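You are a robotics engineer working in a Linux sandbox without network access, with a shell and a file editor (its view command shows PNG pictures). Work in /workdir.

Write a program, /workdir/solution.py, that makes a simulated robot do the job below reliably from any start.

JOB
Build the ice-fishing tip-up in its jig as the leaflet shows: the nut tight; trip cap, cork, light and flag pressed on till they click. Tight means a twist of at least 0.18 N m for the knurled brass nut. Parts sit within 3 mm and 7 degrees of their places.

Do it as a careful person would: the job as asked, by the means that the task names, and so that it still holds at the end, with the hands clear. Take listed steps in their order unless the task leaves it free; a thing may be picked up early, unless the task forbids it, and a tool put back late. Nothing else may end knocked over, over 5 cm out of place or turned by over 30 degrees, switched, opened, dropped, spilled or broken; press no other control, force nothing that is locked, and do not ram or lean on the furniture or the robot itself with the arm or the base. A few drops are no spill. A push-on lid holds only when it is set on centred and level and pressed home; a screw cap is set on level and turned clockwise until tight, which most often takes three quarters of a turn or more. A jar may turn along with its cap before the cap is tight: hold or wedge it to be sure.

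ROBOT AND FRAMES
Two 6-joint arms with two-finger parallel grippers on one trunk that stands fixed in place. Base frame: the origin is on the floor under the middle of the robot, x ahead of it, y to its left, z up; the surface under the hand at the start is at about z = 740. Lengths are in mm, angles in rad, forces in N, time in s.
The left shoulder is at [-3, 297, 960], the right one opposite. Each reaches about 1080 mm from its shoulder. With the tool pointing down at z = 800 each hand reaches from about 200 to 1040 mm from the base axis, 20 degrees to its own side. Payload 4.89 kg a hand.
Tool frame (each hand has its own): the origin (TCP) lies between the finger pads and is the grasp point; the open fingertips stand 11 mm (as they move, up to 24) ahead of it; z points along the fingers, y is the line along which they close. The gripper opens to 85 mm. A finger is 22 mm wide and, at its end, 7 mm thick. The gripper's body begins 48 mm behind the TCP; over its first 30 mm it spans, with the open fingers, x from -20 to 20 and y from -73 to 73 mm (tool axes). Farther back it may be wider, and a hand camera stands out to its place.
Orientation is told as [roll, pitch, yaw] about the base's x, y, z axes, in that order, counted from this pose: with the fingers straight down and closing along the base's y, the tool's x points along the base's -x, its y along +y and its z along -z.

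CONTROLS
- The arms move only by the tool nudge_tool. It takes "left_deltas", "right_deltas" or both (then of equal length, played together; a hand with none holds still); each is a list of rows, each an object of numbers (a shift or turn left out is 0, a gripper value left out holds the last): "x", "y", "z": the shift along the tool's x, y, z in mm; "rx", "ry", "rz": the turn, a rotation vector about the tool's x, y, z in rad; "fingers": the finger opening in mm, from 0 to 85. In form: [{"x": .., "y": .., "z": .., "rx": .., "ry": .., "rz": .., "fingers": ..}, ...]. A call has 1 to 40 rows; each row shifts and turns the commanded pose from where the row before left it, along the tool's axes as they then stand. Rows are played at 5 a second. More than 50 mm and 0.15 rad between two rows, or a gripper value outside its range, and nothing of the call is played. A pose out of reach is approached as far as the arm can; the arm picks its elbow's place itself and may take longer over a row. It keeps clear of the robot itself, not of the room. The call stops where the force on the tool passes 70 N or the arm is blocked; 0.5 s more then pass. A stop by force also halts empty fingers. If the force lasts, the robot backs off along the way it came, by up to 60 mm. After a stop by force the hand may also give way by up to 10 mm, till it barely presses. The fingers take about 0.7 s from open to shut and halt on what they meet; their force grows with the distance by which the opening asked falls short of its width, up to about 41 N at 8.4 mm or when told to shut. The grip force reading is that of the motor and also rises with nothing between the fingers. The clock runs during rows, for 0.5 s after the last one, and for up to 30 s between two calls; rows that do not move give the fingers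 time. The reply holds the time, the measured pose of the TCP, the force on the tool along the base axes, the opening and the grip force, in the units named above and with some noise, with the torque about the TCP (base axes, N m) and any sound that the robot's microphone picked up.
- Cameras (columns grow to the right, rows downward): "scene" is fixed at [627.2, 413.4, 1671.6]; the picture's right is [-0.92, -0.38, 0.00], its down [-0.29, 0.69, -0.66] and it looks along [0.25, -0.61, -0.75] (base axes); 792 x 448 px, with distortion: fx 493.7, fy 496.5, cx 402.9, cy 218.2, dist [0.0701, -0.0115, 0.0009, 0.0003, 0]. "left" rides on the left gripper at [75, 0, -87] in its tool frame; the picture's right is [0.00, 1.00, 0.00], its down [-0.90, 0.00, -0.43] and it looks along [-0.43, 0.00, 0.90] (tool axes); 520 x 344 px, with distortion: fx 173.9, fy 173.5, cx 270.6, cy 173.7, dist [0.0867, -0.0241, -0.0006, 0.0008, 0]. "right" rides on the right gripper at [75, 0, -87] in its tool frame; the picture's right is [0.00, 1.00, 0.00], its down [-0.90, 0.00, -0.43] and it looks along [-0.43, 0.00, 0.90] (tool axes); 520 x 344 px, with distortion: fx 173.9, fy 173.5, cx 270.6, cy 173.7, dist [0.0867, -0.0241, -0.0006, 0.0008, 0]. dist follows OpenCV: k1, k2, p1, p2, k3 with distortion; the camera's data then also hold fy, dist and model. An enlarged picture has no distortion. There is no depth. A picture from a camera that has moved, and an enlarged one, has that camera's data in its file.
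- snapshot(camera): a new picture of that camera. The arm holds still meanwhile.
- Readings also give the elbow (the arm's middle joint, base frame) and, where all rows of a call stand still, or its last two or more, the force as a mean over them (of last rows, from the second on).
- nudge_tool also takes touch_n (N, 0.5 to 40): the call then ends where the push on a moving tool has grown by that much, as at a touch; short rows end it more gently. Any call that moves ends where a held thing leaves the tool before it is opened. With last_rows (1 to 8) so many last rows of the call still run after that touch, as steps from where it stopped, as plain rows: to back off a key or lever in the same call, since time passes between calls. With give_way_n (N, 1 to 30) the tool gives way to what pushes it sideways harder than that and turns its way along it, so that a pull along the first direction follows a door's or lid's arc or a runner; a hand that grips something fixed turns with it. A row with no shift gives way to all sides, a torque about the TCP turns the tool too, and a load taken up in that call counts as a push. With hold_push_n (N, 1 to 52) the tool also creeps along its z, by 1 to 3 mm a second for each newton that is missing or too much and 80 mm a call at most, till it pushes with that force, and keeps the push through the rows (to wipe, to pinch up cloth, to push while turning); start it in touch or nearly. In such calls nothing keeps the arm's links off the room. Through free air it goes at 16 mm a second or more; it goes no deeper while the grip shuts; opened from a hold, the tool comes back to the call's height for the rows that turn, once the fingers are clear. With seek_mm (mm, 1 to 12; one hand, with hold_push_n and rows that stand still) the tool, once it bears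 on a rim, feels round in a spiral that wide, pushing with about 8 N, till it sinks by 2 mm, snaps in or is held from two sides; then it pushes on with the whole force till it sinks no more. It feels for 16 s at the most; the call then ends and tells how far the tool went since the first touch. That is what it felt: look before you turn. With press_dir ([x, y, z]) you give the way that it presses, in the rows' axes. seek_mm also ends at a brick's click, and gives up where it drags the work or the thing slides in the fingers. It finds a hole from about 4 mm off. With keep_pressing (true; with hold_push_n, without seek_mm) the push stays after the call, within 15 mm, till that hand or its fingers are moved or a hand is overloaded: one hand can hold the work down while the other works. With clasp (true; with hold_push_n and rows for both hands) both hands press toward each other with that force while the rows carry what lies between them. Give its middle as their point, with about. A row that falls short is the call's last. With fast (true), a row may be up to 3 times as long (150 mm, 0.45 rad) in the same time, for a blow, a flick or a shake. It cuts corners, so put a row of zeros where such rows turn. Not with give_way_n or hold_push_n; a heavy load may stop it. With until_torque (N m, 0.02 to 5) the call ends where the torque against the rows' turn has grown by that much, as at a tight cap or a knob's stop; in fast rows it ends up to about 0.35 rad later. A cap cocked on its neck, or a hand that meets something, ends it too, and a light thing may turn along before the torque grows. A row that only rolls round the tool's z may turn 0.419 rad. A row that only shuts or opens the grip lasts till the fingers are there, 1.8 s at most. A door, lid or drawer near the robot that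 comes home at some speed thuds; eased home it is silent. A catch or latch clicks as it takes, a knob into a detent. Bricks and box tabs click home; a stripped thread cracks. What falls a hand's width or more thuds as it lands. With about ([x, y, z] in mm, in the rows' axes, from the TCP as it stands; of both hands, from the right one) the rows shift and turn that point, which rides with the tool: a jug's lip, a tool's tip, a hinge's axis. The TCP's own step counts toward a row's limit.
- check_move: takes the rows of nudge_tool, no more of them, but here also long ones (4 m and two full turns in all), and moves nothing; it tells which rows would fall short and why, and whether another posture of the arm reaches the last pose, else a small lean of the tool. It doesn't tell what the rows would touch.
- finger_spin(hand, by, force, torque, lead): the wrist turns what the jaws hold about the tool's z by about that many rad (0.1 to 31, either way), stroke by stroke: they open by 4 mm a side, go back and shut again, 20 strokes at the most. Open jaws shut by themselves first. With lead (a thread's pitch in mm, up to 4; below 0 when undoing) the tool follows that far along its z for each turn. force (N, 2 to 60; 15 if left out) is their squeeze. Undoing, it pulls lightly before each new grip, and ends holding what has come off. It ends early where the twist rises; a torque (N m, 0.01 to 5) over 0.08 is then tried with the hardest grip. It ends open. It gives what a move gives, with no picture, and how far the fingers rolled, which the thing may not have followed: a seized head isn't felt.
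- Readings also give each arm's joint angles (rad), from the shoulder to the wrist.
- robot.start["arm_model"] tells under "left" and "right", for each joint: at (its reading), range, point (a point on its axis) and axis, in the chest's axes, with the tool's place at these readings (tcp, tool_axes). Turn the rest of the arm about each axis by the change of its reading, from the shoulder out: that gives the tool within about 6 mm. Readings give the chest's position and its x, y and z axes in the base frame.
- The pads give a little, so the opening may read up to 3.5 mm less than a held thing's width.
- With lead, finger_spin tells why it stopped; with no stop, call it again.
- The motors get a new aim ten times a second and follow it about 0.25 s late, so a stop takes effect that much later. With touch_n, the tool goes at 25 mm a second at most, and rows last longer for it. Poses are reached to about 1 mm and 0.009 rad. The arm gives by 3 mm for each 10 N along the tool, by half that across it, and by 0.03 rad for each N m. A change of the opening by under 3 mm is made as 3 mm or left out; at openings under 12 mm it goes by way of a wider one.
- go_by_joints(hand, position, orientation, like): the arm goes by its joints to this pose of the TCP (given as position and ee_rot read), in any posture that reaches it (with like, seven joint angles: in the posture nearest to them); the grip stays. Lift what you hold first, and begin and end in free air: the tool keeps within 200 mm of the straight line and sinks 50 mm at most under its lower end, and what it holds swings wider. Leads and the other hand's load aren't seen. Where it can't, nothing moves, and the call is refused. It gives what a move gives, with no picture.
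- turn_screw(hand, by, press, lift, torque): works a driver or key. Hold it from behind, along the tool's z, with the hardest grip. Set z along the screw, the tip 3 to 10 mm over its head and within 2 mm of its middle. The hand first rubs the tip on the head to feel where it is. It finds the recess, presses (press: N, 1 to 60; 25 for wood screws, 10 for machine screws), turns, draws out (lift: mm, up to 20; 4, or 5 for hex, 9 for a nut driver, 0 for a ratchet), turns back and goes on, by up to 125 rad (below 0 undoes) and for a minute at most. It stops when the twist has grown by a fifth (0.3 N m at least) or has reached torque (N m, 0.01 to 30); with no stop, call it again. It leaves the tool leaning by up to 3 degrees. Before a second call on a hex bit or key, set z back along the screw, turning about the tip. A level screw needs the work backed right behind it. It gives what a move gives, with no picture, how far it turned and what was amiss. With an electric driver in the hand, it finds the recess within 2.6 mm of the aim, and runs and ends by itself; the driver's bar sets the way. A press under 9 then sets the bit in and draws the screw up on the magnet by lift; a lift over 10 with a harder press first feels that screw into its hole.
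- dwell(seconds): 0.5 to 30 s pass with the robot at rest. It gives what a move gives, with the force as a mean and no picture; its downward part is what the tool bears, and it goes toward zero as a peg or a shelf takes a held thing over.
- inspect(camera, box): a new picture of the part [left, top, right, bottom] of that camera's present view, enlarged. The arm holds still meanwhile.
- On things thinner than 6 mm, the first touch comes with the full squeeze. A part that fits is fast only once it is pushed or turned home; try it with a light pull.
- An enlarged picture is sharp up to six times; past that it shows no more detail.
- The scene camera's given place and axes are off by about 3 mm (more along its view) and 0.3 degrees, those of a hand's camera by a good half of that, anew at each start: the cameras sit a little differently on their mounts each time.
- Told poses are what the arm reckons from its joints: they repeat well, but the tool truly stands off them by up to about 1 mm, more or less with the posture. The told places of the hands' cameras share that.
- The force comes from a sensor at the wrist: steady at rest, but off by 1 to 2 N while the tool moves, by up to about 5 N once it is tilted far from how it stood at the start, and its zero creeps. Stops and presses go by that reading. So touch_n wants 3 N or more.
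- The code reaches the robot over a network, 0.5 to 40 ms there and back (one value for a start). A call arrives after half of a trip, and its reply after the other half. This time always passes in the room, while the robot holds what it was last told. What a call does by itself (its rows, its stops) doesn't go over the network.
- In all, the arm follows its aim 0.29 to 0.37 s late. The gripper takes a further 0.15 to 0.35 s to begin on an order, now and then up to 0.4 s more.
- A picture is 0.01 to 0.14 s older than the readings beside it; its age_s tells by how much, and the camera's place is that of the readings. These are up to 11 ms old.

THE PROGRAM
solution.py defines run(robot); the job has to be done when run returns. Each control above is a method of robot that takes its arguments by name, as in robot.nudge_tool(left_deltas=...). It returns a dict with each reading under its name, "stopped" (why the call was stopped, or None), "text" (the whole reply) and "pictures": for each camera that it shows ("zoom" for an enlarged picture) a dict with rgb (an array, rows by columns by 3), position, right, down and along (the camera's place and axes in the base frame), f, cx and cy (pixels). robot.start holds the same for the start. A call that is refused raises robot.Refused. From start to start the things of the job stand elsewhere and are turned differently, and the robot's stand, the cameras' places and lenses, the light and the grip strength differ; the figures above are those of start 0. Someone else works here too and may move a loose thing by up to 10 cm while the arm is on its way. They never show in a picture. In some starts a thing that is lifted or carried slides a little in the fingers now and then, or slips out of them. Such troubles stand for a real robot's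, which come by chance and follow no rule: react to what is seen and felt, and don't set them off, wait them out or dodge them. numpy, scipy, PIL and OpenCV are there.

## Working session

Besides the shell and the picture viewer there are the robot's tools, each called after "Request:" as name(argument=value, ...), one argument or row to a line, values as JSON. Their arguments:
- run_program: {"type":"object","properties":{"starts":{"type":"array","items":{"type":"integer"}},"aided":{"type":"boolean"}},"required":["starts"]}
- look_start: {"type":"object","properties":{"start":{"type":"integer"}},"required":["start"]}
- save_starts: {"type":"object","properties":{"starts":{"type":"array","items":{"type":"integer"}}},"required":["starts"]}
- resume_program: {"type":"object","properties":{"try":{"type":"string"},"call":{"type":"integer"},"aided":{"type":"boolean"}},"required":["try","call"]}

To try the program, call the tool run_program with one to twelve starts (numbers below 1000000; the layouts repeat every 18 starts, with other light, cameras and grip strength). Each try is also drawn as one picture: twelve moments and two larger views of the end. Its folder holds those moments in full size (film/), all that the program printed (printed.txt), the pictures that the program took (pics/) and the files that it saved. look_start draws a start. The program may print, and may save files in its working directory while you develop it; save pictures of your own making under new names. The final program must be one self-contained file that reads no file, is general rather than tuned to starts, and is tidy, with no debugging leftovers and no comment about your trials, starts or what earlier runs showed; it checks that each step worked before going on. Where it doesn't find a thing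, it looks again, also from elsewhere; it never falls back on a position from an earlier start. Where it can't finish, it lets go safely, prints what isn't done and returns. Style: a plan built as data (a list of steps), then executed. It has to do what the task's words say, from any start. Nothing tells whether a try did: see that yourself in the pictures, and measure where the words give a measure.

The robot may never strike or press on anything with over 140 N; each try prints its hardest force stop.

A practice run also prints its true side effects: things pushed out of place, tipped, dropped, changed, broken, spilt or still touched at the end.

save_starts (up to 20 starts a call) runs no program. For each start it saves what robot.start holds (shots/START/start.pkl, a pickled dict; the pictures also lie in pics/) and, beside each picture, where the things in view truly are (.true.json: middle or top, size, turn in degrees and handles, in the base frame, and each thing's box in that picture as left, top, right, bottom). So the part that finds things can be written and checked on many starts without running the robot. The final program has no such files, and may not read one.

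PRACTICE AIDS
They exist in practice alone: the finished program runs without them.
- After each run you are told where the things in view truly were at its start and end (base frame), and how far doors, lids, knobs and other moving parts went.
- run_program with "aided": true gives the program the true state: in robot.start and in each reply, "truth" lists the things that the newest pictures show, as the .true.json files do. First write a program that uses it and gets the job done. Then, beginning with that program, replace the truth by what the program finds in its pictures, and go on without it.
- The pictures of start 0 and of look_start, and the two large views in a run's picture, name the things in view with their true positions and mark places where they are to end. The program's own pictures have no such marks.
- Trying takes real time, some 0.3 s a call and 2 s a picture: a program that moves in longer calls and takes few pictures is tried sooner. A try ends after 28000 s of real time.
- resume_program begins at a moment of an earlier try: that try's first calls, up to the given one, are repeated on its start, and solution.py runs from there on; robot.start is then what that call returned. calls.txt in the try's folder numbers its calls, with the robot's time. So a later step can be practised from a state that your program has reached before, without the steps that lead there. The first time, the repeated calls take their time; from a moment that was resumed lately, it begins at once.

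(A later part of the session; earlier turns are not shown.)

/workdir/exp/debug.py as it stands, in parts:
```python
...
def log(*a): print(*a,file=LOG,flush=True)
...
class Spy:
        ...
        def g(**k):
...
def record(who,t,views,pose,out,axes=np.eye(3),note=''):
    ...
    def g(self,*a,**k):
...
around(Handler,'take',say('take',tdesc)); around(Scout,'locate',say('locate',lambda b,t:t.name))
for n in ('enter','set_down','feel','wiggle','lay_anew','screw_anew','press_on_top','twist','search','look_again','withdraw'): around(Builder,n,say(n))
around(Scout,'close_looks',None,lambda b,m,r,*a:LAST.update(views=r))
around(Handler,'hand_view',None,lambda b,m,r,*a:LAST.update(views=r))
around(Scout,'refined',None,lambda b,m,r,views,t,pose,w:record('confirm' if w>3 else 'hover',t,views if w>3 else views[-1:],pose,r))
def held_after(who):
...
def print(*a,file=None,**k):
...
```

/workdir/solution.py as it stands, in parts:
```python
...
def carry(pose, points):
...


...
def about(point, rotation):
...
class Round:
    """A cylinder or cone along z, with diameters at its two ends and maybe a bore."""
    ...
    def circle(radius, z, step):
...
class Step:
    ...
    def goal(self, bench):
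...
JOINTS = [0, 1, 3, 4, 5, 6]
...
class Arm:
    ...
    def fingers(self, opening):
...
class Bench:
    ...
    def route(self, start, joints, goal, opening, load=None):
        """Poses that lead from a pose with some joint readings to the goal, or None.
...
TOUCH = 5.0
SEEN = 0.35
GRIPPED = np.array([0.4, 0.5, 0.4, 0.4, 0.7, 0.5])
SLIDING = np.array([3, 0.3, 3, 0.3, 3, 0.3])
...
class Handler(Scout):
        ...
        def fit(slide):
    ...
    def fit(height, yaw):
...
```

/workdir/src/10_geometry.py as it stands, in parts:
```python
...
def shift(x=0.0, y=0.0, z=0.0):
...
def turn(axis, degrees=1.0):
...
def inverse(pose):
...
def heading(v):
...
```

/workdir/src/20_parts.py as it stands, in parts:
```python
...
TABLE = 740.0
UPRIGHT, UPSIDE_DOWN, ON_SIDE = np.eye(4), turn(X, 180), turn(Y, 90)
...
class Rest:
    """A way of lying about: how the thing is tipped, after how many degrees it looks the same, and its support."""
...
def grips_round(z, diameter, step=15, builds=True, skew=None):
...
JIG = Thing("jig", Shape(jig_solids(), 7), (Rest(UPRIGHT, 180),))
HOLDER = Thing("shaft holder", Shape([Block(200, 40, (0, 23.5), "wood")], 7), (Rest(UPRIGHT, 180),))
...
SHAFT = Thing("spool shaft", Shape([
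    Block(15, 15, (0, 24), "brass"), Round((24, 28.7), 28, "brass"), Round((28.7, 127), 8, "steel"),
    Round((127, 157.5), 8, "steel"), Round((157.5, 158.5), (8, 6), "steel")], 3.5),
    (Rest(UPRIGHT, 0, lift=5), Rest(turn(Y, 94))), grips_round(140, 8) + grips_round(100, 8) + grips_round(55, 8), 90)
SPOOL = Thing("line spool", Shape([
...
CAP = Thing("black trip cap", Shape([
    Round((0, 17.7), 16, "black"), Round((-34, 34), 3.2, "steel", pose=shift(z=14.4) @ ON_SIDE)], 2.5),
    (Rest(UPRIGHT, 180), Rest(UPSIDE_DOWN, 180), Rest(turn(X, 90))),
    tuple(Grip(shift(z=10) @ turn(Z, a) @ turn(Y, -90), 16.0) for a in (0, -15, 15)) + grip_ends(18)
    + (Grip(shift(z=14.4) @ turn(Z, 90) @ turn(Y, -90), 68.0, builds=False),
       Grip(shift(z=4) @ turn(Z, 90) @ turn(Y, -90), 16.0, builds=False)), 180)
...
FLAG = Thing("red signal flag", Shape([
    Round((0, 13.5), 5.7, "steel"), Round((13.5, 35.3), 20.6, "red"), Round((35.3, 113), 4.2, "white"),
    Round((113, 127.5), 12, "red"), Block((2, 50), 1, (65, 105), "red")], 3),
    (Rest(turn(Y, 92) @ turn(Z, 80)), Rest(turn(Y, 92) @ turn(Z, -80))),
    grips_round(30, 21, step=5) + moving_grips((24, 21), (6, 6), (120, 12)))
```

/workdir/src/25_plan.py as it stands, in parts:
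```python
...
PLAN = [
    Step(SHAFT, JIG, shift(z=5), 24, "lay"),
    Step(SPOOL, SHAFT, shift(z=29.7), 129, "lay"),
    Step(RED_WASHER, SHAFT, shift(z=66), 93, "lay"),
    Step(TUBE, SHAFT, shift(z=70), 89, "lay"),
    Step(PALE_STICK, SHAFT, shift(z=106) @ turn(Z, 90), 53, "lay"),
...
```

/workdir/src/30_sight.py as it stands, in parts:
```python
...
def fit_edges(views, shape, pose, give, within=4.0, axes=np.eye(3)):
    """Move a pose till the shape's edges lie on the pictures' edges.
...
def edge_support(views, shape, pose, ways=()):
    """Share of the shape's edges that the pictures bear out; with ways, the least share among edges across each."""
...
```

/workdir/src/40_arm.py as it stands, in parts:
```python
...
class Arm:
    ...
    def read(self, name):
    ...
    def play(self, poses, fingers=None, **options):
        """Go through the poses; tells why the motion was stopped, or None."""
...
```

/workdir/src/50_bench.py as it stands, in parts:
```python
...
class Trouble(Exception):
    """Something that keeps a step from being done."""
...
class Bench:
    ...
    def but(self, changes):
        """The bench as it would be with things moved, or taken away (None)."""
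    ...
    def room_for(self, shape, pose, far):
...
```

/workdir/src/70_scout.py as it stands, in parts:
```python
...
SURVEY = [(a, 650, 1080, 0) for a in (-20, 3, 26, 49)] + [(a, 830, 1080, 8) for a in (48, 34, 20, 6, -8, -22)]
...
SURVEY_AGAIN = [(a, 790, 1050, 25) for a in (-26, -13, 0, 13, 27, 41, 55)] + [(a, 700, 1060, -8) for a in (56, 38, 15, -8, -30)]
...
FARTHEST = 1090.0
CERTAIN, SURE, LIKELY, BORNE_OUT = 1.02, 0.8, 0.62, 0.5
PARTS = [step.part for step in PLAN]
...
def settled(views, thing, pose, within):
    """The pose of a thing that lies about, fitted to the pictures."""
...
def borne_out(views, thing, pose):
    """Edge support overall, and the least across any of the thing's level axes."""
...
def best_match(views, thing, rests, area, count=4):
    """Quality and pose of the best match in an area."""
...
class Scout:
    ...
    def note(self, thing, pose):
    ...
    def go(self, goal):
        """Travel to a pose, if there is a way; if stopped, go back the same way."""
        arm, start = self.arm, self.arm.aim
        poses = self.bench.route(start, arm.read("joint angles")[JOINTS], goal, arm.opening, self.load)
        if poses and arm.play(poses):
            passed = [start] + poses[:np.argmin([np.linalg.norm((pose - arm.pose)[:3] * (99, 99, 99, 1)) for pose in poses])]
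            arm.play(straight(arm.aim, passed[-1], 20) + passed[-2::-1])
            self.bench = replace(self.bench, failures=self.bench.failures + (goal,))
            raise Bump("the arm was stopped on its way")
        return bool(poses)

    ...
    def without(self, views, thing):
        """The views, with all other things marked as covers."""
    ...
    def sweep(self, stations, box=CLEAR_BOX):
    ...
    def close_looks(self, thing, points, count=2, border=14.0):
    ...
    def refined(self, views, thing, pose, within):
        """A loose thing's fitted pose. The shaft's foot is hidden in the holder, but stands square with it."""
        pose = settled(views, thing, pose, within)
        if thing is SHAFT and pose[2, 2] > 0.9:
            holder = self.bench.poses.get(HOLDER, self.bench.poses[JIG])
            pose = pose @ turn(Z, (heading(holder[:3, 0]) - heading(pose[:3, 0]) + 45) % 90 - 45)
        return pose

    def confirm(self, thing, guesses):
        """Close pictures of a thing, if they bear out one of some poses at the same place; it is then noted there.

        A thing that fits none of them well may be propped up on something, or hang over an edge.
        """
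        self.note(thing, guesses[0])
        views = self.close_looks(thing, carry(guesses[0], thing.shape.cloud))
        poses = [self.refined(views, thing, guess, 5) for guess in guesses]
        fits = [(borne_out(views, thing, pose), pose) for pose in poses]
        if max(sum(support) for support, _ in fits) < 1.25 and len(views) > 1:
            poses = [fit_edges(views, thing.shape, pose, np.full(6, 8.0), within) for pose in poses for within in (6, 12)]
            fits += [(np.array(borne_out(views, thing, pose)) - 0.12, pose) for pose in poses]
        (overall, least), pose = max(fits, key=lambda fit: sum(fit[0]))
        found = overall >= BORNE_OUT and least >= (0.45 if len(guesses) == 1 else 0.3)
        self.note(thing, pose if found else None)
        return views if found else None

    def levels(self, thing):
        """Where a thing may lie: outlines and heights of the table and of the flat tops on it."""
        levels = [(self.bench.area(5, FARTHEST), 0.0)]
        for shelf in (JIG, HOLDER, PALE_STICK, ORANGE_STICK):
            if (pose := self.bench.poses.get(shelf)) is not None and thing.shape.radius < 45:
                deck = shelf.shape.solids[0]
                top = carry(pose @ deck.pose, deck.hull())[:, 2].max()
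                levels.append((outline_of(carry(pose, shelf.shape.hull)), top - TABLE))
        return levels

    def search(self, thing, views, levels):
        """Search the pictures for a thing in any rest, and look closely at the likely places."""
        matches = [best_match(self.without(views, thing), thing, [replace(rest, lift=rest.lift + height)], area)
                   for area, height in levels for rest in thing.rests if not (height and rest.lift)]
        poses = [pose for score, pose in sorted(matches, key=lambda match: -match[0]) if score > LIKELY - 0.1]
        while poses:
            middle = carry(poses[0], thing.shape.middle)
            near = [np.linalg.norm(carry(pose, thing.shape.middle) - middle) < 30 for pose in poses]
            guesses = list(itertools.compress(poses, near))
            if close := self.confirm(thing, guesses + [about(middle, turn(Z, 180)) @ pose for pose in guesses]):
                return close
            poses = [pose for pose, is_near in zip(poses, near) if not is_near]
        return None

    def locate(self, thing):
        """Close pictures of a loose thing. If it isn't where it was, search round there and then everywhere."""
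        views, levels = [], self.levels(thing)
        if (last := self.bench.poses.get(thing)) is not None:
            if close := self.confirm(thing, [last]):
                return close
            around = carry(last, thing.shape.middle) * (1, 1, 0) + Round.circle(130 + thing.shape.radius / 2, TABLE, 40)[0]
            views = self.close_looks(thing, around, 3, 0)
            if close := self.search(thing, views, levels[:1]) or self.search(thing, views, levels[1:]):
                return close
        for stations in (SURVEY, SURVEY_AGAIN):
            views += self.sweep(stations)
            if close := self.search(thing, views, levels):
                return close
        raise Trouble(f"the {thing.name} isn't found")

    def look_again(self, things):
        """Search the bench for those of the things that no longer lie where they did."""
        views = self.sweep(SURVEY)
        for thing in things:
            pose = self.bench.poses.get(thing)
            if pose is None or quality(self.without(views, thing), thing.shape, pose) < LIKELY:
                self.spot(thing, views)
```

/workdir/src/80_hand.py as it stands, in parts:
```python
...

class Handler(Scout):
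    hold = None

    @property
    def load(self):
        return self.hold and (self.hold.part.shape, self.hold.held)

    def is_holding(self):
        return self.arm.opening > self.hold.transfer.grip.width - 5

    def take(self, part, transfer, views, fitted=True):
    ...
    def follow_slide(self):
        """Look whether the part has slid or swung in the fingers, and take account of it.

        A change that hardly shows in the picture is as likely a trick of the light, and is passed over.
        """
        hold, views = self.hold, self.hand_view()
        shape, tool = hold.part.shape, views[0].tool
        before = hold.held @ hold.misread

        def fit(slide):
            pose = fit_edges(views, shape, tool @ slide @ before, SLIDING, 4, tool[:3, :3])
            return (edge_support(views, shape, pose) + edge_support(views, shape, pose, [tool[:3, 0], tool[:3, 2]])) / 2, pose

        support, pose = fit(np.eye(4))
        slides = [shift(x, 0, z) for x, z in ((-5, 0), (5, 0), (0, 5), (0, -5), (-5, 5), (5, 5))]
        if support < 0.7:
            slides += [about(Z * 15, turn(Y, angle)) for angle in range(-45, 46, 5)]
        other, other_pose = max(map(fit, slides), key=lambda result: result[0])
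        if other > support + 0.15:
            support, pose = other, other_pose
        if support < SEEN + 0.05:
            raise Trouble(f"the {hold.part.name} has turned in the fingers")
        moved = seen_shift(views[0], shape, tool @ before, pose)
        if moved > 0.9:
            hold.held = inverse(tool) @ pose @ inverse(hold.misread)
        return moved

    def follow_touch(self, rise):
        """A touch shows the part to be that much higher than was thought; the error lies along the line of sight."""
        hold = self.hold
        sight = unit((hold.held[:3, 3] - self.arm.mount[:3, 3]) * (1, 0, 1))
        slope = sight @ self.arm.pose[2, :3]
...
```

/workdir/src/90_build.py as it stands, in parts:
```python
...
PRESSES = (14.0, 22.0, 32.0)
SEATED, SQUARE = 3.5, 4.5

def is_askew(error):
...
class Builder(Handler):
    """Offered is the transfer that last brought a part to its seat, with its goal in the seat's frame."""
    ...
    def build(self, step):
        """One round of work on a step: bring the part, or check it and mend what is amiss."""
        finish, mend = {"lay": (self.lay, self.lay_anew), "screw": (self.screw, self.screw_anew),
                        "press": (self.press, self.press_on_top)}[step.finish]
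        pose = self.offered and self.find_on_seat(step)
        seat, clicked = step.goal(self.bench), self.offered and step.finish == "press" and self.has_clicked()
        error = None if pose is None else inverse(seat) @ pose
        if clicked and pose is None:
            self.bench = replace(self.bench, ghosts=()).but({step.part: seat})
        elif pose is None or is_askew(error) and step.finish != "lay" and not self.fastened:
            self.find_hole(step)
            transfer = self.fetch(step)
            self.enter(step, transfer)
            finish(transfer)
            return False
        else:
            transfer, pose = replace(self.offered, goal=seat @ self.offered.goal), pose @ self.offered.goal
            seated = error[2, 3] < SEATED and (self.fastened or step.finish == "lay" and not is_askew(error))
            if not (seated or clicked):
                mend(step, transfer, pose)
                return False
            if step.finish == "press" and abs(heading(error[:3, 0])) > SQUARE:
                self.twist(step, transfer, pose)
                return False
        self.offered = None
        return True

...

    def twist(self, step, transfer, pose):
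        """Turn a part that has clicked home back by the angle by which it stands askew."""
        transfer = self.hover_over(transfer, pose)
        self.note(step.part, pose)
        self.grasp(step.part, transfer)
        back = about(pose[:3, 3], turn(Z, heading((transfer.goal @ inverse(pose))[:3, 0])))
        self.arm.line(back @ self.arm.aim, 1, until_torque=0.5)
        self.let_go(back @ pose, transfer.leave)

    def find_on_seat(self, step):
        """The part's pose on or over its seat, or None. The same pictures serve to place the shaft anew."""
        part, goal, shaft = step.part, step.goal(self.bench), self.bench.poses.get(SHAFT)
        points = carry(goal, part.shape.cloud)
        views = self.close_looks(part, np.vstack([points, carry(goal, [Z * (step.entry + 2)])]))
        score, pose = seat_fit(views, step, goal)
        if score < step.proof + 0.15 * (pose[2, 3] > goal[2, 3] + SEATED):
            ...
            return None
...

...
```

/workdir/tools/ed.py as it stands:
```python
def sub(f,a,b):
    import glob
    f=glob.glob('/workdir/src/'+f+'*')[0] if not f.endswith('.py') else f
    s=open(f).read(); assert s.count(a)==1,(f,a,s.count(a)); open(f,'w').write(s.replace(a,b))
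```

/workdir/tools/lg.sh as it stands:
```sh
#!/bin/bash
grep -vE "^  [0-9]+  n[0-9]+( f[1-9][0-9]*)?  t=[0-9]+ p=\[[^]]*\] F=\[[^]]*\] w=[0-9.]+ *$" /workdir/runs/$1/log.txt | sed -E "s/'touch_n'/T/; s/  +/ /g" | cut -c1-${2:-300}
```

```bash
cd /workdir && cat > /tmp/e1.py <<'E'
exec(open('/workdir/tools/ed.py').read())
# spin in the fingers
sub('80','''class Handler(Scout):
    hold = None
''','''def spin_of(views, shape, pose):
    """Degrees by which a round part with a bar or a cloth has turned about its own axis."""
    give, fits = np.array([0.5, 0.5, 0.5, 0.5, 0.5, 4]), []
    for yaw in range(-20, 21, 5):
        fitted = fit_edges(views, shape, pose @ turn(Z, yaw), give, 3, pose[:3, :3])
        fits.append((edge_support(views, shape, fitted) + 0.04 * (yaw == 0), heading((inverse(pose) @ fitted)[:3, 0])))
    return max(fits)[1]


class Handler(Scout):
    hold = None
''')
sub('80','''            hold.held = inverse(tool) @ pose @ inverse(hold.misread)
        return moved
''','''            hold.held = inverse(tool) @ pose @ inverse(hold.misread)
        if hold.part in (CAP, FLAG):
            spin = spin_of(views, shape, pose)
            hold.held = hold.held @ turn(Z, spin)
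            moved = max(moved, abs(spin))
        return moved
''')
sub('80','"""Look whether the part has slid or swung in the fingers, and take account of it.','"""Look whether the part has slid, swung or spun in the fingers; take account of it, and tell about how much.')
# no twisting
s=open('src/90_build.py').read()
a=s.index('    def twist('); b=s.index('    def find_on_seat')
open('src/90_build.py','w').write(s[:a]+s[b:])
sub('90','''            if step.finish == "press" and abs(heading(error[:3, 0])) > SQUARE:
                self.twist(step, transfer, pose)
                return False
''','''            if is_askew(error):
                print(f"The {step.part.name} is fast, but seems to stand askew.")
''')
sub('90','SEATED, SQUARE = 3.5, 4.5','SEATED = 3.5')
# slips on the way
sub('70','''        if poses and arm.play(poses):
''','''        if poses and (stopped := arm.play(poses)):
            if "left the tool" in stopped:
                raise Trouble("the part has slipped out on the way")
''')
# refined
sub('70','''        """A loose thing's fitted pose. The shaft's foot is hidden in the holder, but stands square with it."""
        pose = settled(views, thing, pose, within)
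        if thing is SHAFT and pose[2, 2] > 0.9:
            holder = self.bench.poses.get(HOLDER, self.bench.poses[JIG])
            pose = pose @ turn(Z, (heading(holder[:3, 0]) - heading(pose[:3, 0]) + 45) % 90 - 45)
        return pose
''','''        """A loose thing's fitted pose, not sunk into what it lies on.

        The shaft's foot is hidden in the holder, but stands square with it and on its bottom.
        """
        if thing is SHAFT and pose[2, 2] > 0.98:
            holder = self.bench.poses.get(HOLDER, self.bench.poses[JIG])
            pose = shift(z=TABLE + thing.rests[0].lift - pose[2, 3]) @ pose
            pose = pose @ turn(Z, (heading(holder[:3, 0]) - heading(pose[:3, 0]) + 45) % 90 - 45)
        pose, others = settled(views, thing, pose, within), self.bench.but({thing: None})
        lifted = (shift(z=lift) @ pose for lift in np.arange(0, 2.5, 0.3))
        return next((higher for higher in lifted if others.room_for(thing.shape, higher, 1) >= 0), pose)
''')
sub('20','''(Rest(UPRIGHT, 0, lift=5), Rest(turn(Y, 94))), grips_round(140, 8)''','''(Rest(UPRIGHT, 0, lift=5), *(Rest(turn(Y, 94) @ turn(Z, roll)) for roll in (0, 30, 60))),
    grips_round(140, 8)''')
sub('/workdir/exp/debug.py',"'press_on_top','twist',","'press_on_top',")
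E
python3 /tmp/e1.py; grep -n "stopped" runs/020_start2/calls.txt | head -3; bash tools/lg.sh 020_start2 170 | awk '/STEP 0/,/STEP 1/' | grep -E "FIT|PRINT" | head
```

```text
FIT 3 confirm shaft moved [-0.6 -0.3 -1. ] [-0.2 0.2 0.4] edge 0.81/0.55 at [ 910.8 -460.3 746.2] err [ 0.3 -0.4 1.5] 
FIT 4 hover shaft moved [ 0. 0.1 -0.1] [-0.1 0. -0. ] edge 0.81/0.49 at [ 910.7 -460.2 746.2] err [ 0.3 -0.3 1.4] 
FIT 5 learn shaft moved [ 0.1 -0.3 0.1] [0.1 0.1 0. ] edge 0.81/0.35 at [ 910.4 -460.2 746.1] err [ 0.1 -0.4 1.3] misread [-1.1 -0. 2.7] None
PRINT Setback: the spool shaft has slipped out.
FIT 6 confirm shaft moved [ 0.2 -0.1 0.9] [-0.1 0.1 0. ] edge 0.80/0.58 at [ 911.2 -460.4 741. ] err [-0. -0.5 -3.8] 
FIT 7 hover shaft moved [ 0.1 -0. -0. ] [-0. -0.1 -0. ] edge 0.74/0.32 at [ 911.3 -460.4 741. ] err [ 0. -0.5 -3.8] 
FIT 8 learn shaft moved [ 0.1 -0.2 0.1] [ 0. -0.2 0. ] edge 0.82/0.60 at [ 911.3 -460.3 740.9] err [-0.2 -0.6 -3.9] misread [-1.1 0. 1.2] None
FIT 9 slide shaft moved [ 0. -0. 0.] [-0. 0. 0.] edge 0.84/0.66 at [ 892.4 -233.6 781.5] err [ 1.2 -0.1 -5.3] shift 0.1
FIT 10 slide shaft moved [-1.5 0.1 0.8] [-0.1 1.5 0. ] edge 0.88/0.74 at [ 890.4 -235. 783.8] err [ 1.3 -0.2 -2. ] shift 1.3
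FIT 11 slide shaft moved [-0. -0.1 2. ] [-0.1 1.3 0. ] edge 0.89/0.74 at [ 891.1 -234.7 779.8] err [ 1.4 0.3 -2. ] shift 1.3
```

```bash
cd /workdir && cat > /tmp/e2.py <<'E'
exec(open('/workdir/tools/ed.py').read())
sub('70','''            pose = pose @ turn(Z, (heading(holder[:3, 0]) - heading(pose[:3, 0]) + 45) % 90 - 45)
''','''            pose = pose @ turn(Z, (heading(holder[:3, 0]) - heading(pose[:3, 0]) + 45) % 90 - 45)
            return fit_edges(views, thing.shape, pose, np.array([within, within, 0.05, 0.5, 0.5, 0.1]), within)
''')
s=open('src/70_scout.py').read()
a=s.index('    def confirm('); b=s.index('    def levels')
s=s[:a]+'''    def examine(self, thing, guesses):
        """Look closely at some poses at one place; gives how well the best is borne out, its fit and the pictures.

        A thing that fits none of them well may be propped up on something, or hang over an edge.
        """
        self.note(thing, guesses[0])
        views = self.close_looks(thing, carry(guesses[0], thing.shape.cloud))
        poses = [self.refined(views, thing, guess, 5) for guess in guesses]
        fits = [(borne_out(views, thing, pose), pose) for pose in poses]
        if max(sum(support) for support, _ in fits) < 1.25 and len(views) > 1:
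            poses = [fit_edges(views, thing.shape, pose, np.full(6, 10.0), within) for pose in poses for within in (6, 12)]
            fits += [(0.84 * np.array(borne_out(views, thing, pose)), pose) for pose in poses]
        (overall, least), pose = max(fits, key=lambda fit: sum(fit[0]))
        return min(overall, least + (0.05 if len(guesses) == 1 else 0.2)), pose, views

'''+s[b:]
a=s.index('    def search('); b=s.index('    def look_again')
s=s[:a]+'''    def search(self, thing, views, levels):
        """Search the pictures for a thing in any rest; gives the likely poses, place by place."""
        matches = [best_match(self.without(views, thing), thing, [replace(rest, lift=rest.lift + height)], area)
                   for area, height in levels for rest in thing.rests if not (height and rest.lift)]
        poses = [pose for score, pose in sorted(matches, key=lambda match: -match[0]) if score > LIKELY - 0.1]
        while poses:
            middle = carry(poses[0], thing.shape.middle)
            near = [np.linalg.norm(carry(pose, thing.shape.middle) - middle) < 30 for pose in poses]
            guesses = list(itertools.compress(poses, near))
            yield guesses + [about(middle, turn(Z, 180)) @ pose for pose in guesses]
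            poses = [pose for pose, is_near in zip(poses, near) if not is_near]

    def candidates(self, thing):
        """Guesses at a loose thing's pose: where it was, then round there, then anywhere."""
        views, levels = [], self.levels(thing)
        if (last := self.bench.poses.get(thing)) is not None:
            yield [last]
            around = carry(last, thing.shape.middle) * (1, 1, 0) + Round.circle(130 + thing.shape.radius / 2, TABLE, 40)[0]
            views = self.close_looks(thing, around, 3, 0)
            yield from self.search(thing, views, levels[:1])
            yield from self.search(thing, views, levels[1:])
        for stations in (SURVEY, SURVEY_AGAIN):
            views += self.sweep(stations)
            yield from self.search(thing, views, levels)

    def locate(self, thing):
        """Note where a loose thing is, and give close pictures of it. A weak match counts only if there is no better."""
        best = SEEN + 0.03, None, None
        for guesses in self.candidates(thing):
            best = max(best, self.examine(thing, guesses), key=lambda sighting: sighting[0])
            self.note(thing, best[1])
            if best[0] >= BORNE_OUT:
                break
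        if best[1] is None:
            raise Trouble(f"the {thing.name} isn't found")
        return best[2]

'''+s[b:]
s=s.replace('CERTAIN, SURE, LIKELY, BORNE_OUT = 1.02, 0.8, 0.62, 0.5','CERTAIN, SURE, LIKELY = 1.02, 0.8, 0.62\nBORNE_OUT, SEEN = 0.5, 0.35')
open('src/70_scout.py','w').write(s)
sub('80','SEEN = 0.35\n','')
# debug: one record per examination
sub('/workdir/exp/debug.py',"""around(Scout,'refined',None,lambda b,m,r,views,t,pose,w:record('confirm' if w>3 else 'hover',t,views if w>3 else views[-1:],pose,r))""",
"""around(Scout,'refined',None,lambda b,m,r,views,t,pose,w:w<3 and record('hover',t,views[-1:],pose,r))
around(Scout,'examine',None,lambda b,m,r,t,g:record('confirm',t,r[2],g[0],r[1],note=f'n{len(g)} score {r[0]:.2f} up {np.round(r[1][2,:3],1)}'))""")
E
python3 /tmp/e2.py
cat > exp/drop.py <<'E'
import random as _random
_R={}
def _rng(b):
    if 'r' not in _R:
        _R['r']=r=_random.Random(int(abs(b.arm.robot.start['right_position'][0]*1000+b.arm.lens['f']*1000))+SALT)
        _R['todo']=set(r.sample(PARTS,NDROP))|set(ALWAYS); log('INJECT will drop',[p.name for p in _R['todo']])
    return _R['r']
_bring=Handler.bring
def bring(self,goal,height):
    r=_rng(self); p=self.hold.part; arm=self.arm
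    if p in _R['todo']:
        _R['todo'].discard(p); u=r.choice([0,0,r.uniform(0.1,0.6),r.uniform(0.6,1)])
        poses=self.bench.route(arm.aim,arm.read("joint angles")[JOINTS],shift(z=height)@goal@inverse(self.hold.held),arm.opening,self.load) or []
        arm.play(poses[:round(u*len(poses))])
        log('INJECT drop',p.name,'at share %.2f'%u,np.round(arm.pose[:3,3]))
        arm.fingers(arm.opening+8); arm.fingers(0); raise Trouble('injected drop')
    return _bring(self,goal,height)
Handler.bring=bring
SALT,NDROP,ALWAYS=0,4,[]
E
bash tools/build.sh exp/debug.py exp/drop.py; python3 -c "import ast;ast.parse(open('solution.py').read())"; python3 -m pyflakes solution.py 2>&1 | head; cat tools/build.sh
```

```text
python3.13: No module named pyflakes
#!/bin/bash
cd /workdir; python3 - "$@" <<'P'
import sys,glob
parts=[open(f).read().strip('\n') for f in sorted(glob.glob('src/*.py'))+sys.argv[1:]]
open('solution.py','w').write('\n\n\n'.join(parts)+'\n')
P
python3 -m py_compile solution.py
```

```bash
cd /workdir && cat > /tmp/o.py <<'E'
SALT,NDROP,ALWAYS=0,0,[SHAFT]
_persist=Builder.persist
def persist(self,work,step):
    if work.__name__=='build' and PLAN.index(step)>0: raise Trouble('test over')
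    if work.__name__=='build' and 0: return
    return _persist(self,work,step)
Builder.persist=persist
_rr=_rng
def _rng(b):
    r=_rr(b); r.choice=lambda l:l[2+(r.random()<.5)]; return r
E
bash tools/build.sh exp/debug.py exp/drop.py /tmp/o.py
```

```text
(no output)
```

Request:
run_program(
  starts=[0,3,7,9,12,16],
  aided=true,
)

```text
start 0: the program ran to its end; ended at 171 s after 74 calls; force stops 0; side effects: none; picture: runs/021_start0/film.png
truly, at the start (base frame, mm): spool shaft middle [910.0, -460.0, 824.0], turned -90.0 degrees; line spool middle [983.0, -267.0, 758.0], turned -64.0 degrees; red drag washer middle [870.0, 10.0, 756.0], turned -90.0 degrees; black guide tube middle [778.0, -403.0, 758.0], turned -75.0 degrees; pale cross stick middle [664.0, -103.0, 750.0], turned 100.0 degrees; orange flag stick middle [798.0, -26.0, 750.0], turned 76.0 degrees; steel top washer middle [870.0, 65.0, 756.0], turned -90.0 degrees; knurled brass nut middle [976.0, -386.0, 747.0], turned -80.0 degrees; black trip cap middle [956.0, -677.0, 749.0], turned 109.0 degrees; red signal flag middle [886.0, -724.0, 746.0], turned -23.0 degrees; green strike light middle [672.0, -324.0, 749.0], turned -155.0 degrees; hook cork middle [755.0, -338.0, 749.0], turned 11.0 degrees
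truly, at the end (base frame, mm): spool shaft middle [859.0, -377.0, 819.0], turned -106.0 degrees; line spool middle [983.0, -267.0, 758.0], turned -64.0 degrees; red drag washer middle [870.0, 10.0, 756.0], turned -90.0 degrees; black guide tube middle [778.0, -403.0, 758.0], turned -75.0 degrees; pale cross stick middle [664.0, -103.0, 750.0], turned 100.0 degrees; orange flag stick middle [798.0, -26.0, 750.0], turned 76.0 degrees; steel top washer middle [870.0, 65.0, 756.0], turned -90.0 degrees; knurled brass nut middle [976.0, -386.0, 747.0], turned -80.0 degrees; black trip cap middle [956.0, -677.0, 749.0], turned 109.0 degrees; red signal flag middle [886.0, -724.0, 746.0], turned -23.0 degrees; green strike light middle [672.0, -324.0, 749.0], turned -155.0 degrees; hook cork middle [755.0, -338.0, 749.0], turned 11.0 degrees
Setback: injected drop.
Giving up: row 1 steps farther than a row can; nothing moved.
Not done: spool shaft, line spool, red drag washer, black guide tube, pale cross stick, orange flag stick, steel top washer, knurled brass nut, black trip cap, hook cork, green strike light, red signal flag.

start 3: the program ran to its end; ended at 246 s after 115 calls; force stops 0; side effects: none; picture: runs/021_start3/film.png
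truly, at the start (base frame, mm): spool shaft middle [910.0, -460.0, 824.0], turned -90.0 degrees; line spool middle [706.0, -604.0, 758.0], turned 113.0 degrees; red drag washer middle [870.0, 10.0, 756.0], turned -90.0 degrees; black guide tube middle [728.0, -181.0, 758.0], turned -142.0 degrees; pale cross stick middle [683.0, 133.0, 750.0], turned 66.0 degrees; orange flag stick middle [783.0, 23.0, 750.0], turned -93.0 degrees; steel top washer middle [869.0, 56.0, 756.0], turned -90.0 degrees; knurled brass nut middle [845.0, -442.0, 747.0], turned -146.0 degrees; black trip cap middle [795.0, -246.0, 749.0], turned -175.0 degrees; red signal flag middle [980.0, -663.0, 746.0], turned -21.0 degrees; green strike light middle [866.0, -626.0, 749.0], turned 66.0 degrees; hook cork middle [643.0, -307.0, 749.0], turned 168.0 degrees
truly, at the end (base frame, mm): spool shaft middle [890.0, -235.0, 824.0], turned -91.0 degrees; line spool middle [706.0, -604.0, 758.0], turned 113.0 degrees; red drag washer middle [870.0, 10.0, 756.0], turned -90.0 degrees; black guide tube middle [728.0, -181.0, 758.0], turned -142.0 degrees; pale cross stick middle [683.0, 133.0, 750.0], turned 66.0 degrees; orange flag stick middle [783.0, 23.0, 750.0], turned -93.0 degrees; steel top washer middle [869.0, 56.0, 756.0], turned -90.0 degrees; knurled brass nut middle [845.0, -442.0, 747.0], turned -146.0 degrees; black trip cap middle [758.0, -310.0, 749.0], turned -165.0 degrees; red signal flag middle [980.0, -663.0, 747.0], turned -21.0 degrees; green strike light middle [866.0, -626.0, 749.0], turned 66.0 degrees; hook cork middle [643.0, -307.0, 749.0], turned 168.0 degrees
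Setback: injected drop.
Giving up: test over.
Not done: line spool, red drag washer, black guide tube, pale cross stick, orange flag stick, steel top washer, knurled brass nut, black trip cap, hook cork, green strike light, red signal flag.

start 7: the program ran to its end; ended at 382 s after 170 calls; force stops 0; side effects: tipup tube on the floor; picture: runs/021_start7/film.png
truly, at the start (base frame, mm): spool shaft middle [969.0, -318.0, 824.0], turned -45.0 degrees; line spool middle [879.0, -131.0, 758.0], turned -12.0 degrees; red drag washer middle [608.0, -14.0, 756.0], turned -45.0 degrees; black guide tube middle [611.0, -325.0, 758.0], turned -37.0 degrees; pale cross stick middle [440.0, -21.0, 750.0], turned -51.0 degrees; orange flag stick middle [679.0, -160.0, 750.0], turned -81.0 degrees; steel top washer middle [579.0, 14.0, 756.0], turned -43.0 degrees; knurled brass nut middle [1009.0, -456.0, 747.0], turned 48.0 degrees; red signal flag middle [896.0, -503.0, 746.0], turned 112.0 degrees; green strike light middle [1078.0, -483.0, 749.0], turned -107.0 degrees; hook cork middle [856.0, -357.0, 749.0], turned -166.0 degrees; tip-up leaflet middle [756.0, 157.0, 873.0], turned -47.0 degrees
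truly, at the end (base frame, mm): spool shaft middle [795.0, -173.0, 824.0], turned -135.0 degrees; line spool middle [879.0, -131.0, 758.0], turned -12.0 degrees; red drag washer middle [608.0, -14.0, 756.0], turned -45.0 degrees; black guide tube middle [-537.0, -1140.0, 9.0], turned -12.0 degrees; pale cross stick middle [440.0, -21.0, 750.0], turned -51.0 degrees; orange flag stick middle [679.0, -226.0, 750.0], turned 135.0 degrees; steel top washer middle [579.0, 14.0, 756.0], turned -43.0 degrees; knurled brass nut middle [1009.0, -456.0, 747.0], turned 48.0 degrees; black trip cap middle [946.0, -263.0, 749.0], turned 13.0 degrees; red signal flag middle [896.0, -503.0, 746.0], turned 112.0 degrees; green strike light middle [1078.0, -483.0, 749.0], turned -107.0 degrees; hook cork middle [856.0, -357.0, 749.0], turned -166.0 degrees
Setback: injected drop.
Giving up: test over.
Not done: line spool, red drag washer, black guide tube, pale cross stick, orange flag stick, steel top washer, knurled brass nut, black trip cap, hook cork, green strike light, red signal flag.

start 9: the program ran to its end; ended at 553 s after 262 calls; force stops 0; side effects: none; picture: runs/021_start9/film.png
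truly, at the start (base frame, mm): spool shaft middle [910.0, -460.0, 824.0], turned -90.0 degrees; line spool middle [792.0, -639.0, 758.0], turned -168.0 degrees; red drag washer middle [870.0, 10.0, 756.0], turned -90.0 degrees; black guide tube middle [787.0, -458.0, 758.0], turned 163.0 degrees; pale cross stick middle [759.0, 148.0, 750.0], turned 64.0 degrees; orange flag stick middle [757.0, -140.0, 750.0], turned -101.0 degrees; steel top washer middle [870.0, 65.0, 756.0], turned -90.0 degrees; knurled brass nut middle [701.0, -408.0, 747.0], turned -134.0 degrees; black trip cap middle [851.0, -476.0, 749.0], turned -76.0 degrees; red signal flag middle [889.0, -700.0, 746.0], turned -6.0 degrees; green strike light middle [797.0, -356.0, 749.0], turned 162.0 degrees; hook cork middle [986.0, -640.0, 749.0], turned -176.0 degrees
truly, at the end (base frame, mm): spool shaft middle [890.0, -235.0, 824.0], turned -90.0 degrees; line spool middle [792.0, -639.0, 758.0], turned -168.0 degrees; red drag washer middle [870.0, 10.0, 756.0], turned -90.0 degrees; black guide tube middle [787.0, -458.0, 758.0], turned 163.0 degrees; pale cross stick middle [759.0, 148.0, 750.0], turned 64.0 degrees; orange flag stick middle [757.0, -140.0, 750.0], turned -101.0 degrees; steel top washer middle [870.0, 65.0, 756.0], turned -90.0 degrees; knurled brass nut middle [701.0, -408.0, 747.0], turned -134.0 degrees; black trip cap middle [851.0, -476.0, 749.0], turned -76.0 degrees; red signal flag middle [889.0, -700.0, 746.0], turned -6.0 degrees; green strike light middle [797.0, -356.0, 749.0], turned 162.0 degrees; hook cork middle [986.0, -640.0, 749.0], turned -176.0 degrees
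Setback: injected drop.
Setback: the spool shaft isn't found.
Giving up: test over.
Not done: line spool, red drag washer, black guide tube, pale cross stick, orange flag stick, steel top washer, knurled brass nut, black trip cap, hook cork, green strike light, red signal flag.

start 12: the program ran to its end; ended at 933 s after 453 calls; force stops 0; side effects: none; picture: runs/021_start12/film.png
truly, at the start (base frame, mm): spool shaft middle [910.0, -460.0, 824.0], turned -90.0 degrees; line spool middle [858.0, -679.0, 758.0], turned -139.0 degrees; red drag washer middle [870.0, 10.0, 756.0], turned -90.0 degrees; black guide tube middle [694.0, -262.0, 758.0], turned 168.0 degrees; pale cross stick middle [654.0, 31.0, 750.0], turned -101.0 degrees; orange flag stick middle [759.0, -158.0, 750.0], turned -95.0 degrees; steel top washer middle [870.0, 65.0, 756.0], turned -90.0 degrees; knurled brass nut middle [710.0, -460.0, 747.0], turned 125.0 degrees; black trip cap middle [968.0, -371.0, 749.0], turned -58.0 degrees; red signal flag middle [959.0, -592.0, 746.0], turned 167.0 degrees; green strike light middle [879.0, -322.0, 754.0], turned -5.0 degrees; hook cork middle [874.0, -596.0, 749.0], turned -165.0 degrees
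truly, at the end (base frame, mm): spool shaft middle [890.0, -235.0, 824.0], turned -90.0 degrees; line spool middle [858.0, -679.0, 758.0], turned -139.0 degrees; red drag washer middle [870.0, 10.0, 756.0], turned -90.0 degrees; black guide tube middle [694.0, -262.0, 758.0], turned 168.0 degrees; pale cross stick middle [654.0, 31.0, 750.0], turned -101.0 degrees; orange flag stick middle [757.0, -157.0, 750.0], turned -96.0 degrees; steel top washer middle [870.0, 65.0, 756.0], turned -90.0 degrees; knurled brass nut middle [710.0, -460.0, 747.0], turned 125.0 degrees; black trip cap middle [968.0, -371.0, 749.0], turned -58.0 degrees; red signal flag middle [959.0, -592.0, 746.0], turned 167.0 degrees; green strike light middle [791.0, -353.0, 749.0], turned -17.0 degrees; hook cork middle [874.0, -596.0, 749.0], turned -165.0 degrees
Setback: injected drop.
Setback: the spool shaft isn't found.
Setback: the spool shaft isn't found.
Setback: the spool shaft isn't found.
Giving up: test over.
Not done: line spool, red drag washer, black guide tube, pale cross stick, orange flag stick, steel top washer, knurled brass nut, black trip cap, hook cork, green strike light, red signal flag.

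start 16: the program ran to its end; ended at 398 s after 175 calls; force stops 0; side effects: none; picture: runs/021_start16/film.png
truly, at the start (base frame, mm): spool shaft middle [910.0, -510.0, 824.0], turned -90.0 degrees; line spool middle [836.0, -740.0, 758.0], turned -91.0 degrees; red drag washer middle [870.0, -40.0, 756.0], turned -90.0 degrees; black guide tube middle [811.0, -507.0, 758.0], turned -57.0 degrees; pale cross stick middle [683.0, -171.0, 750.0], turned 108.0 degrees; orange flag stick middle [800.0, -250.0, 750.0], turned 104.0 degrees; steel top washer middle [870.0, 17.0, 756.0], turned -86.0 degrees; knurled brass nut middle [673.0, -359.0, 747.0], turned -95.0 degrees; black trip cap middle [670.0, -506.0, 749.0], turned 76.0 degrees; red signal flag middle [823.0, -400.0, 748.0], turned 78.0 degrees; green strike light middle [807.0, -449.0, 749.0], turned -7.0 degrees; hook cork middle [852.0, -574.0, 749.0], turned -66.0 degrees
truly, at the end (base frame, mm): spool shaft middle [890.0, -285.0, 824.0], turned -2.0 degrees; line spool middle [836.0, -740.0, 758.0], turned -91.0 degrees; red drag washer middle [870.0, -40.0, 756.0], turned -90.0 degrees; black guide tube middle [811.0, -507.0, 758.0], turned -57.0 degrees; pale cross stick middle [683.0, -171.0, 750.0], turned 108.0 degrees; orange flag stick middle [800.0, -249.0, 750.0], turned 104.0 degrees; steel top washer middle [870.0, 17.0, 756.0], turned -86.0 degrees; knurled brass nut middle [673.0, -359.0, 747.0], turned -95.0 degrees; black trip cap middle [670.0, -506.0, 749.0], turned 76.0 degrees; red signal flag middle [745.0, -606.0, 747.0], turned -164.0 degrees; green strike light middle [807.0, -449.0, 749.0], turned -7.0 degrees; hook cork middle [852.0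, -574.0, 749.0], turned -66.0 degrees
Setback: injected drop.
Giving up: test over.
Not done: line spool, red drag washer, black guide tube, pale cross stick, orange flag stick, steel top washer, knurled brass nut, black trip cap, hook cork, green strike light, red signal flag.
```

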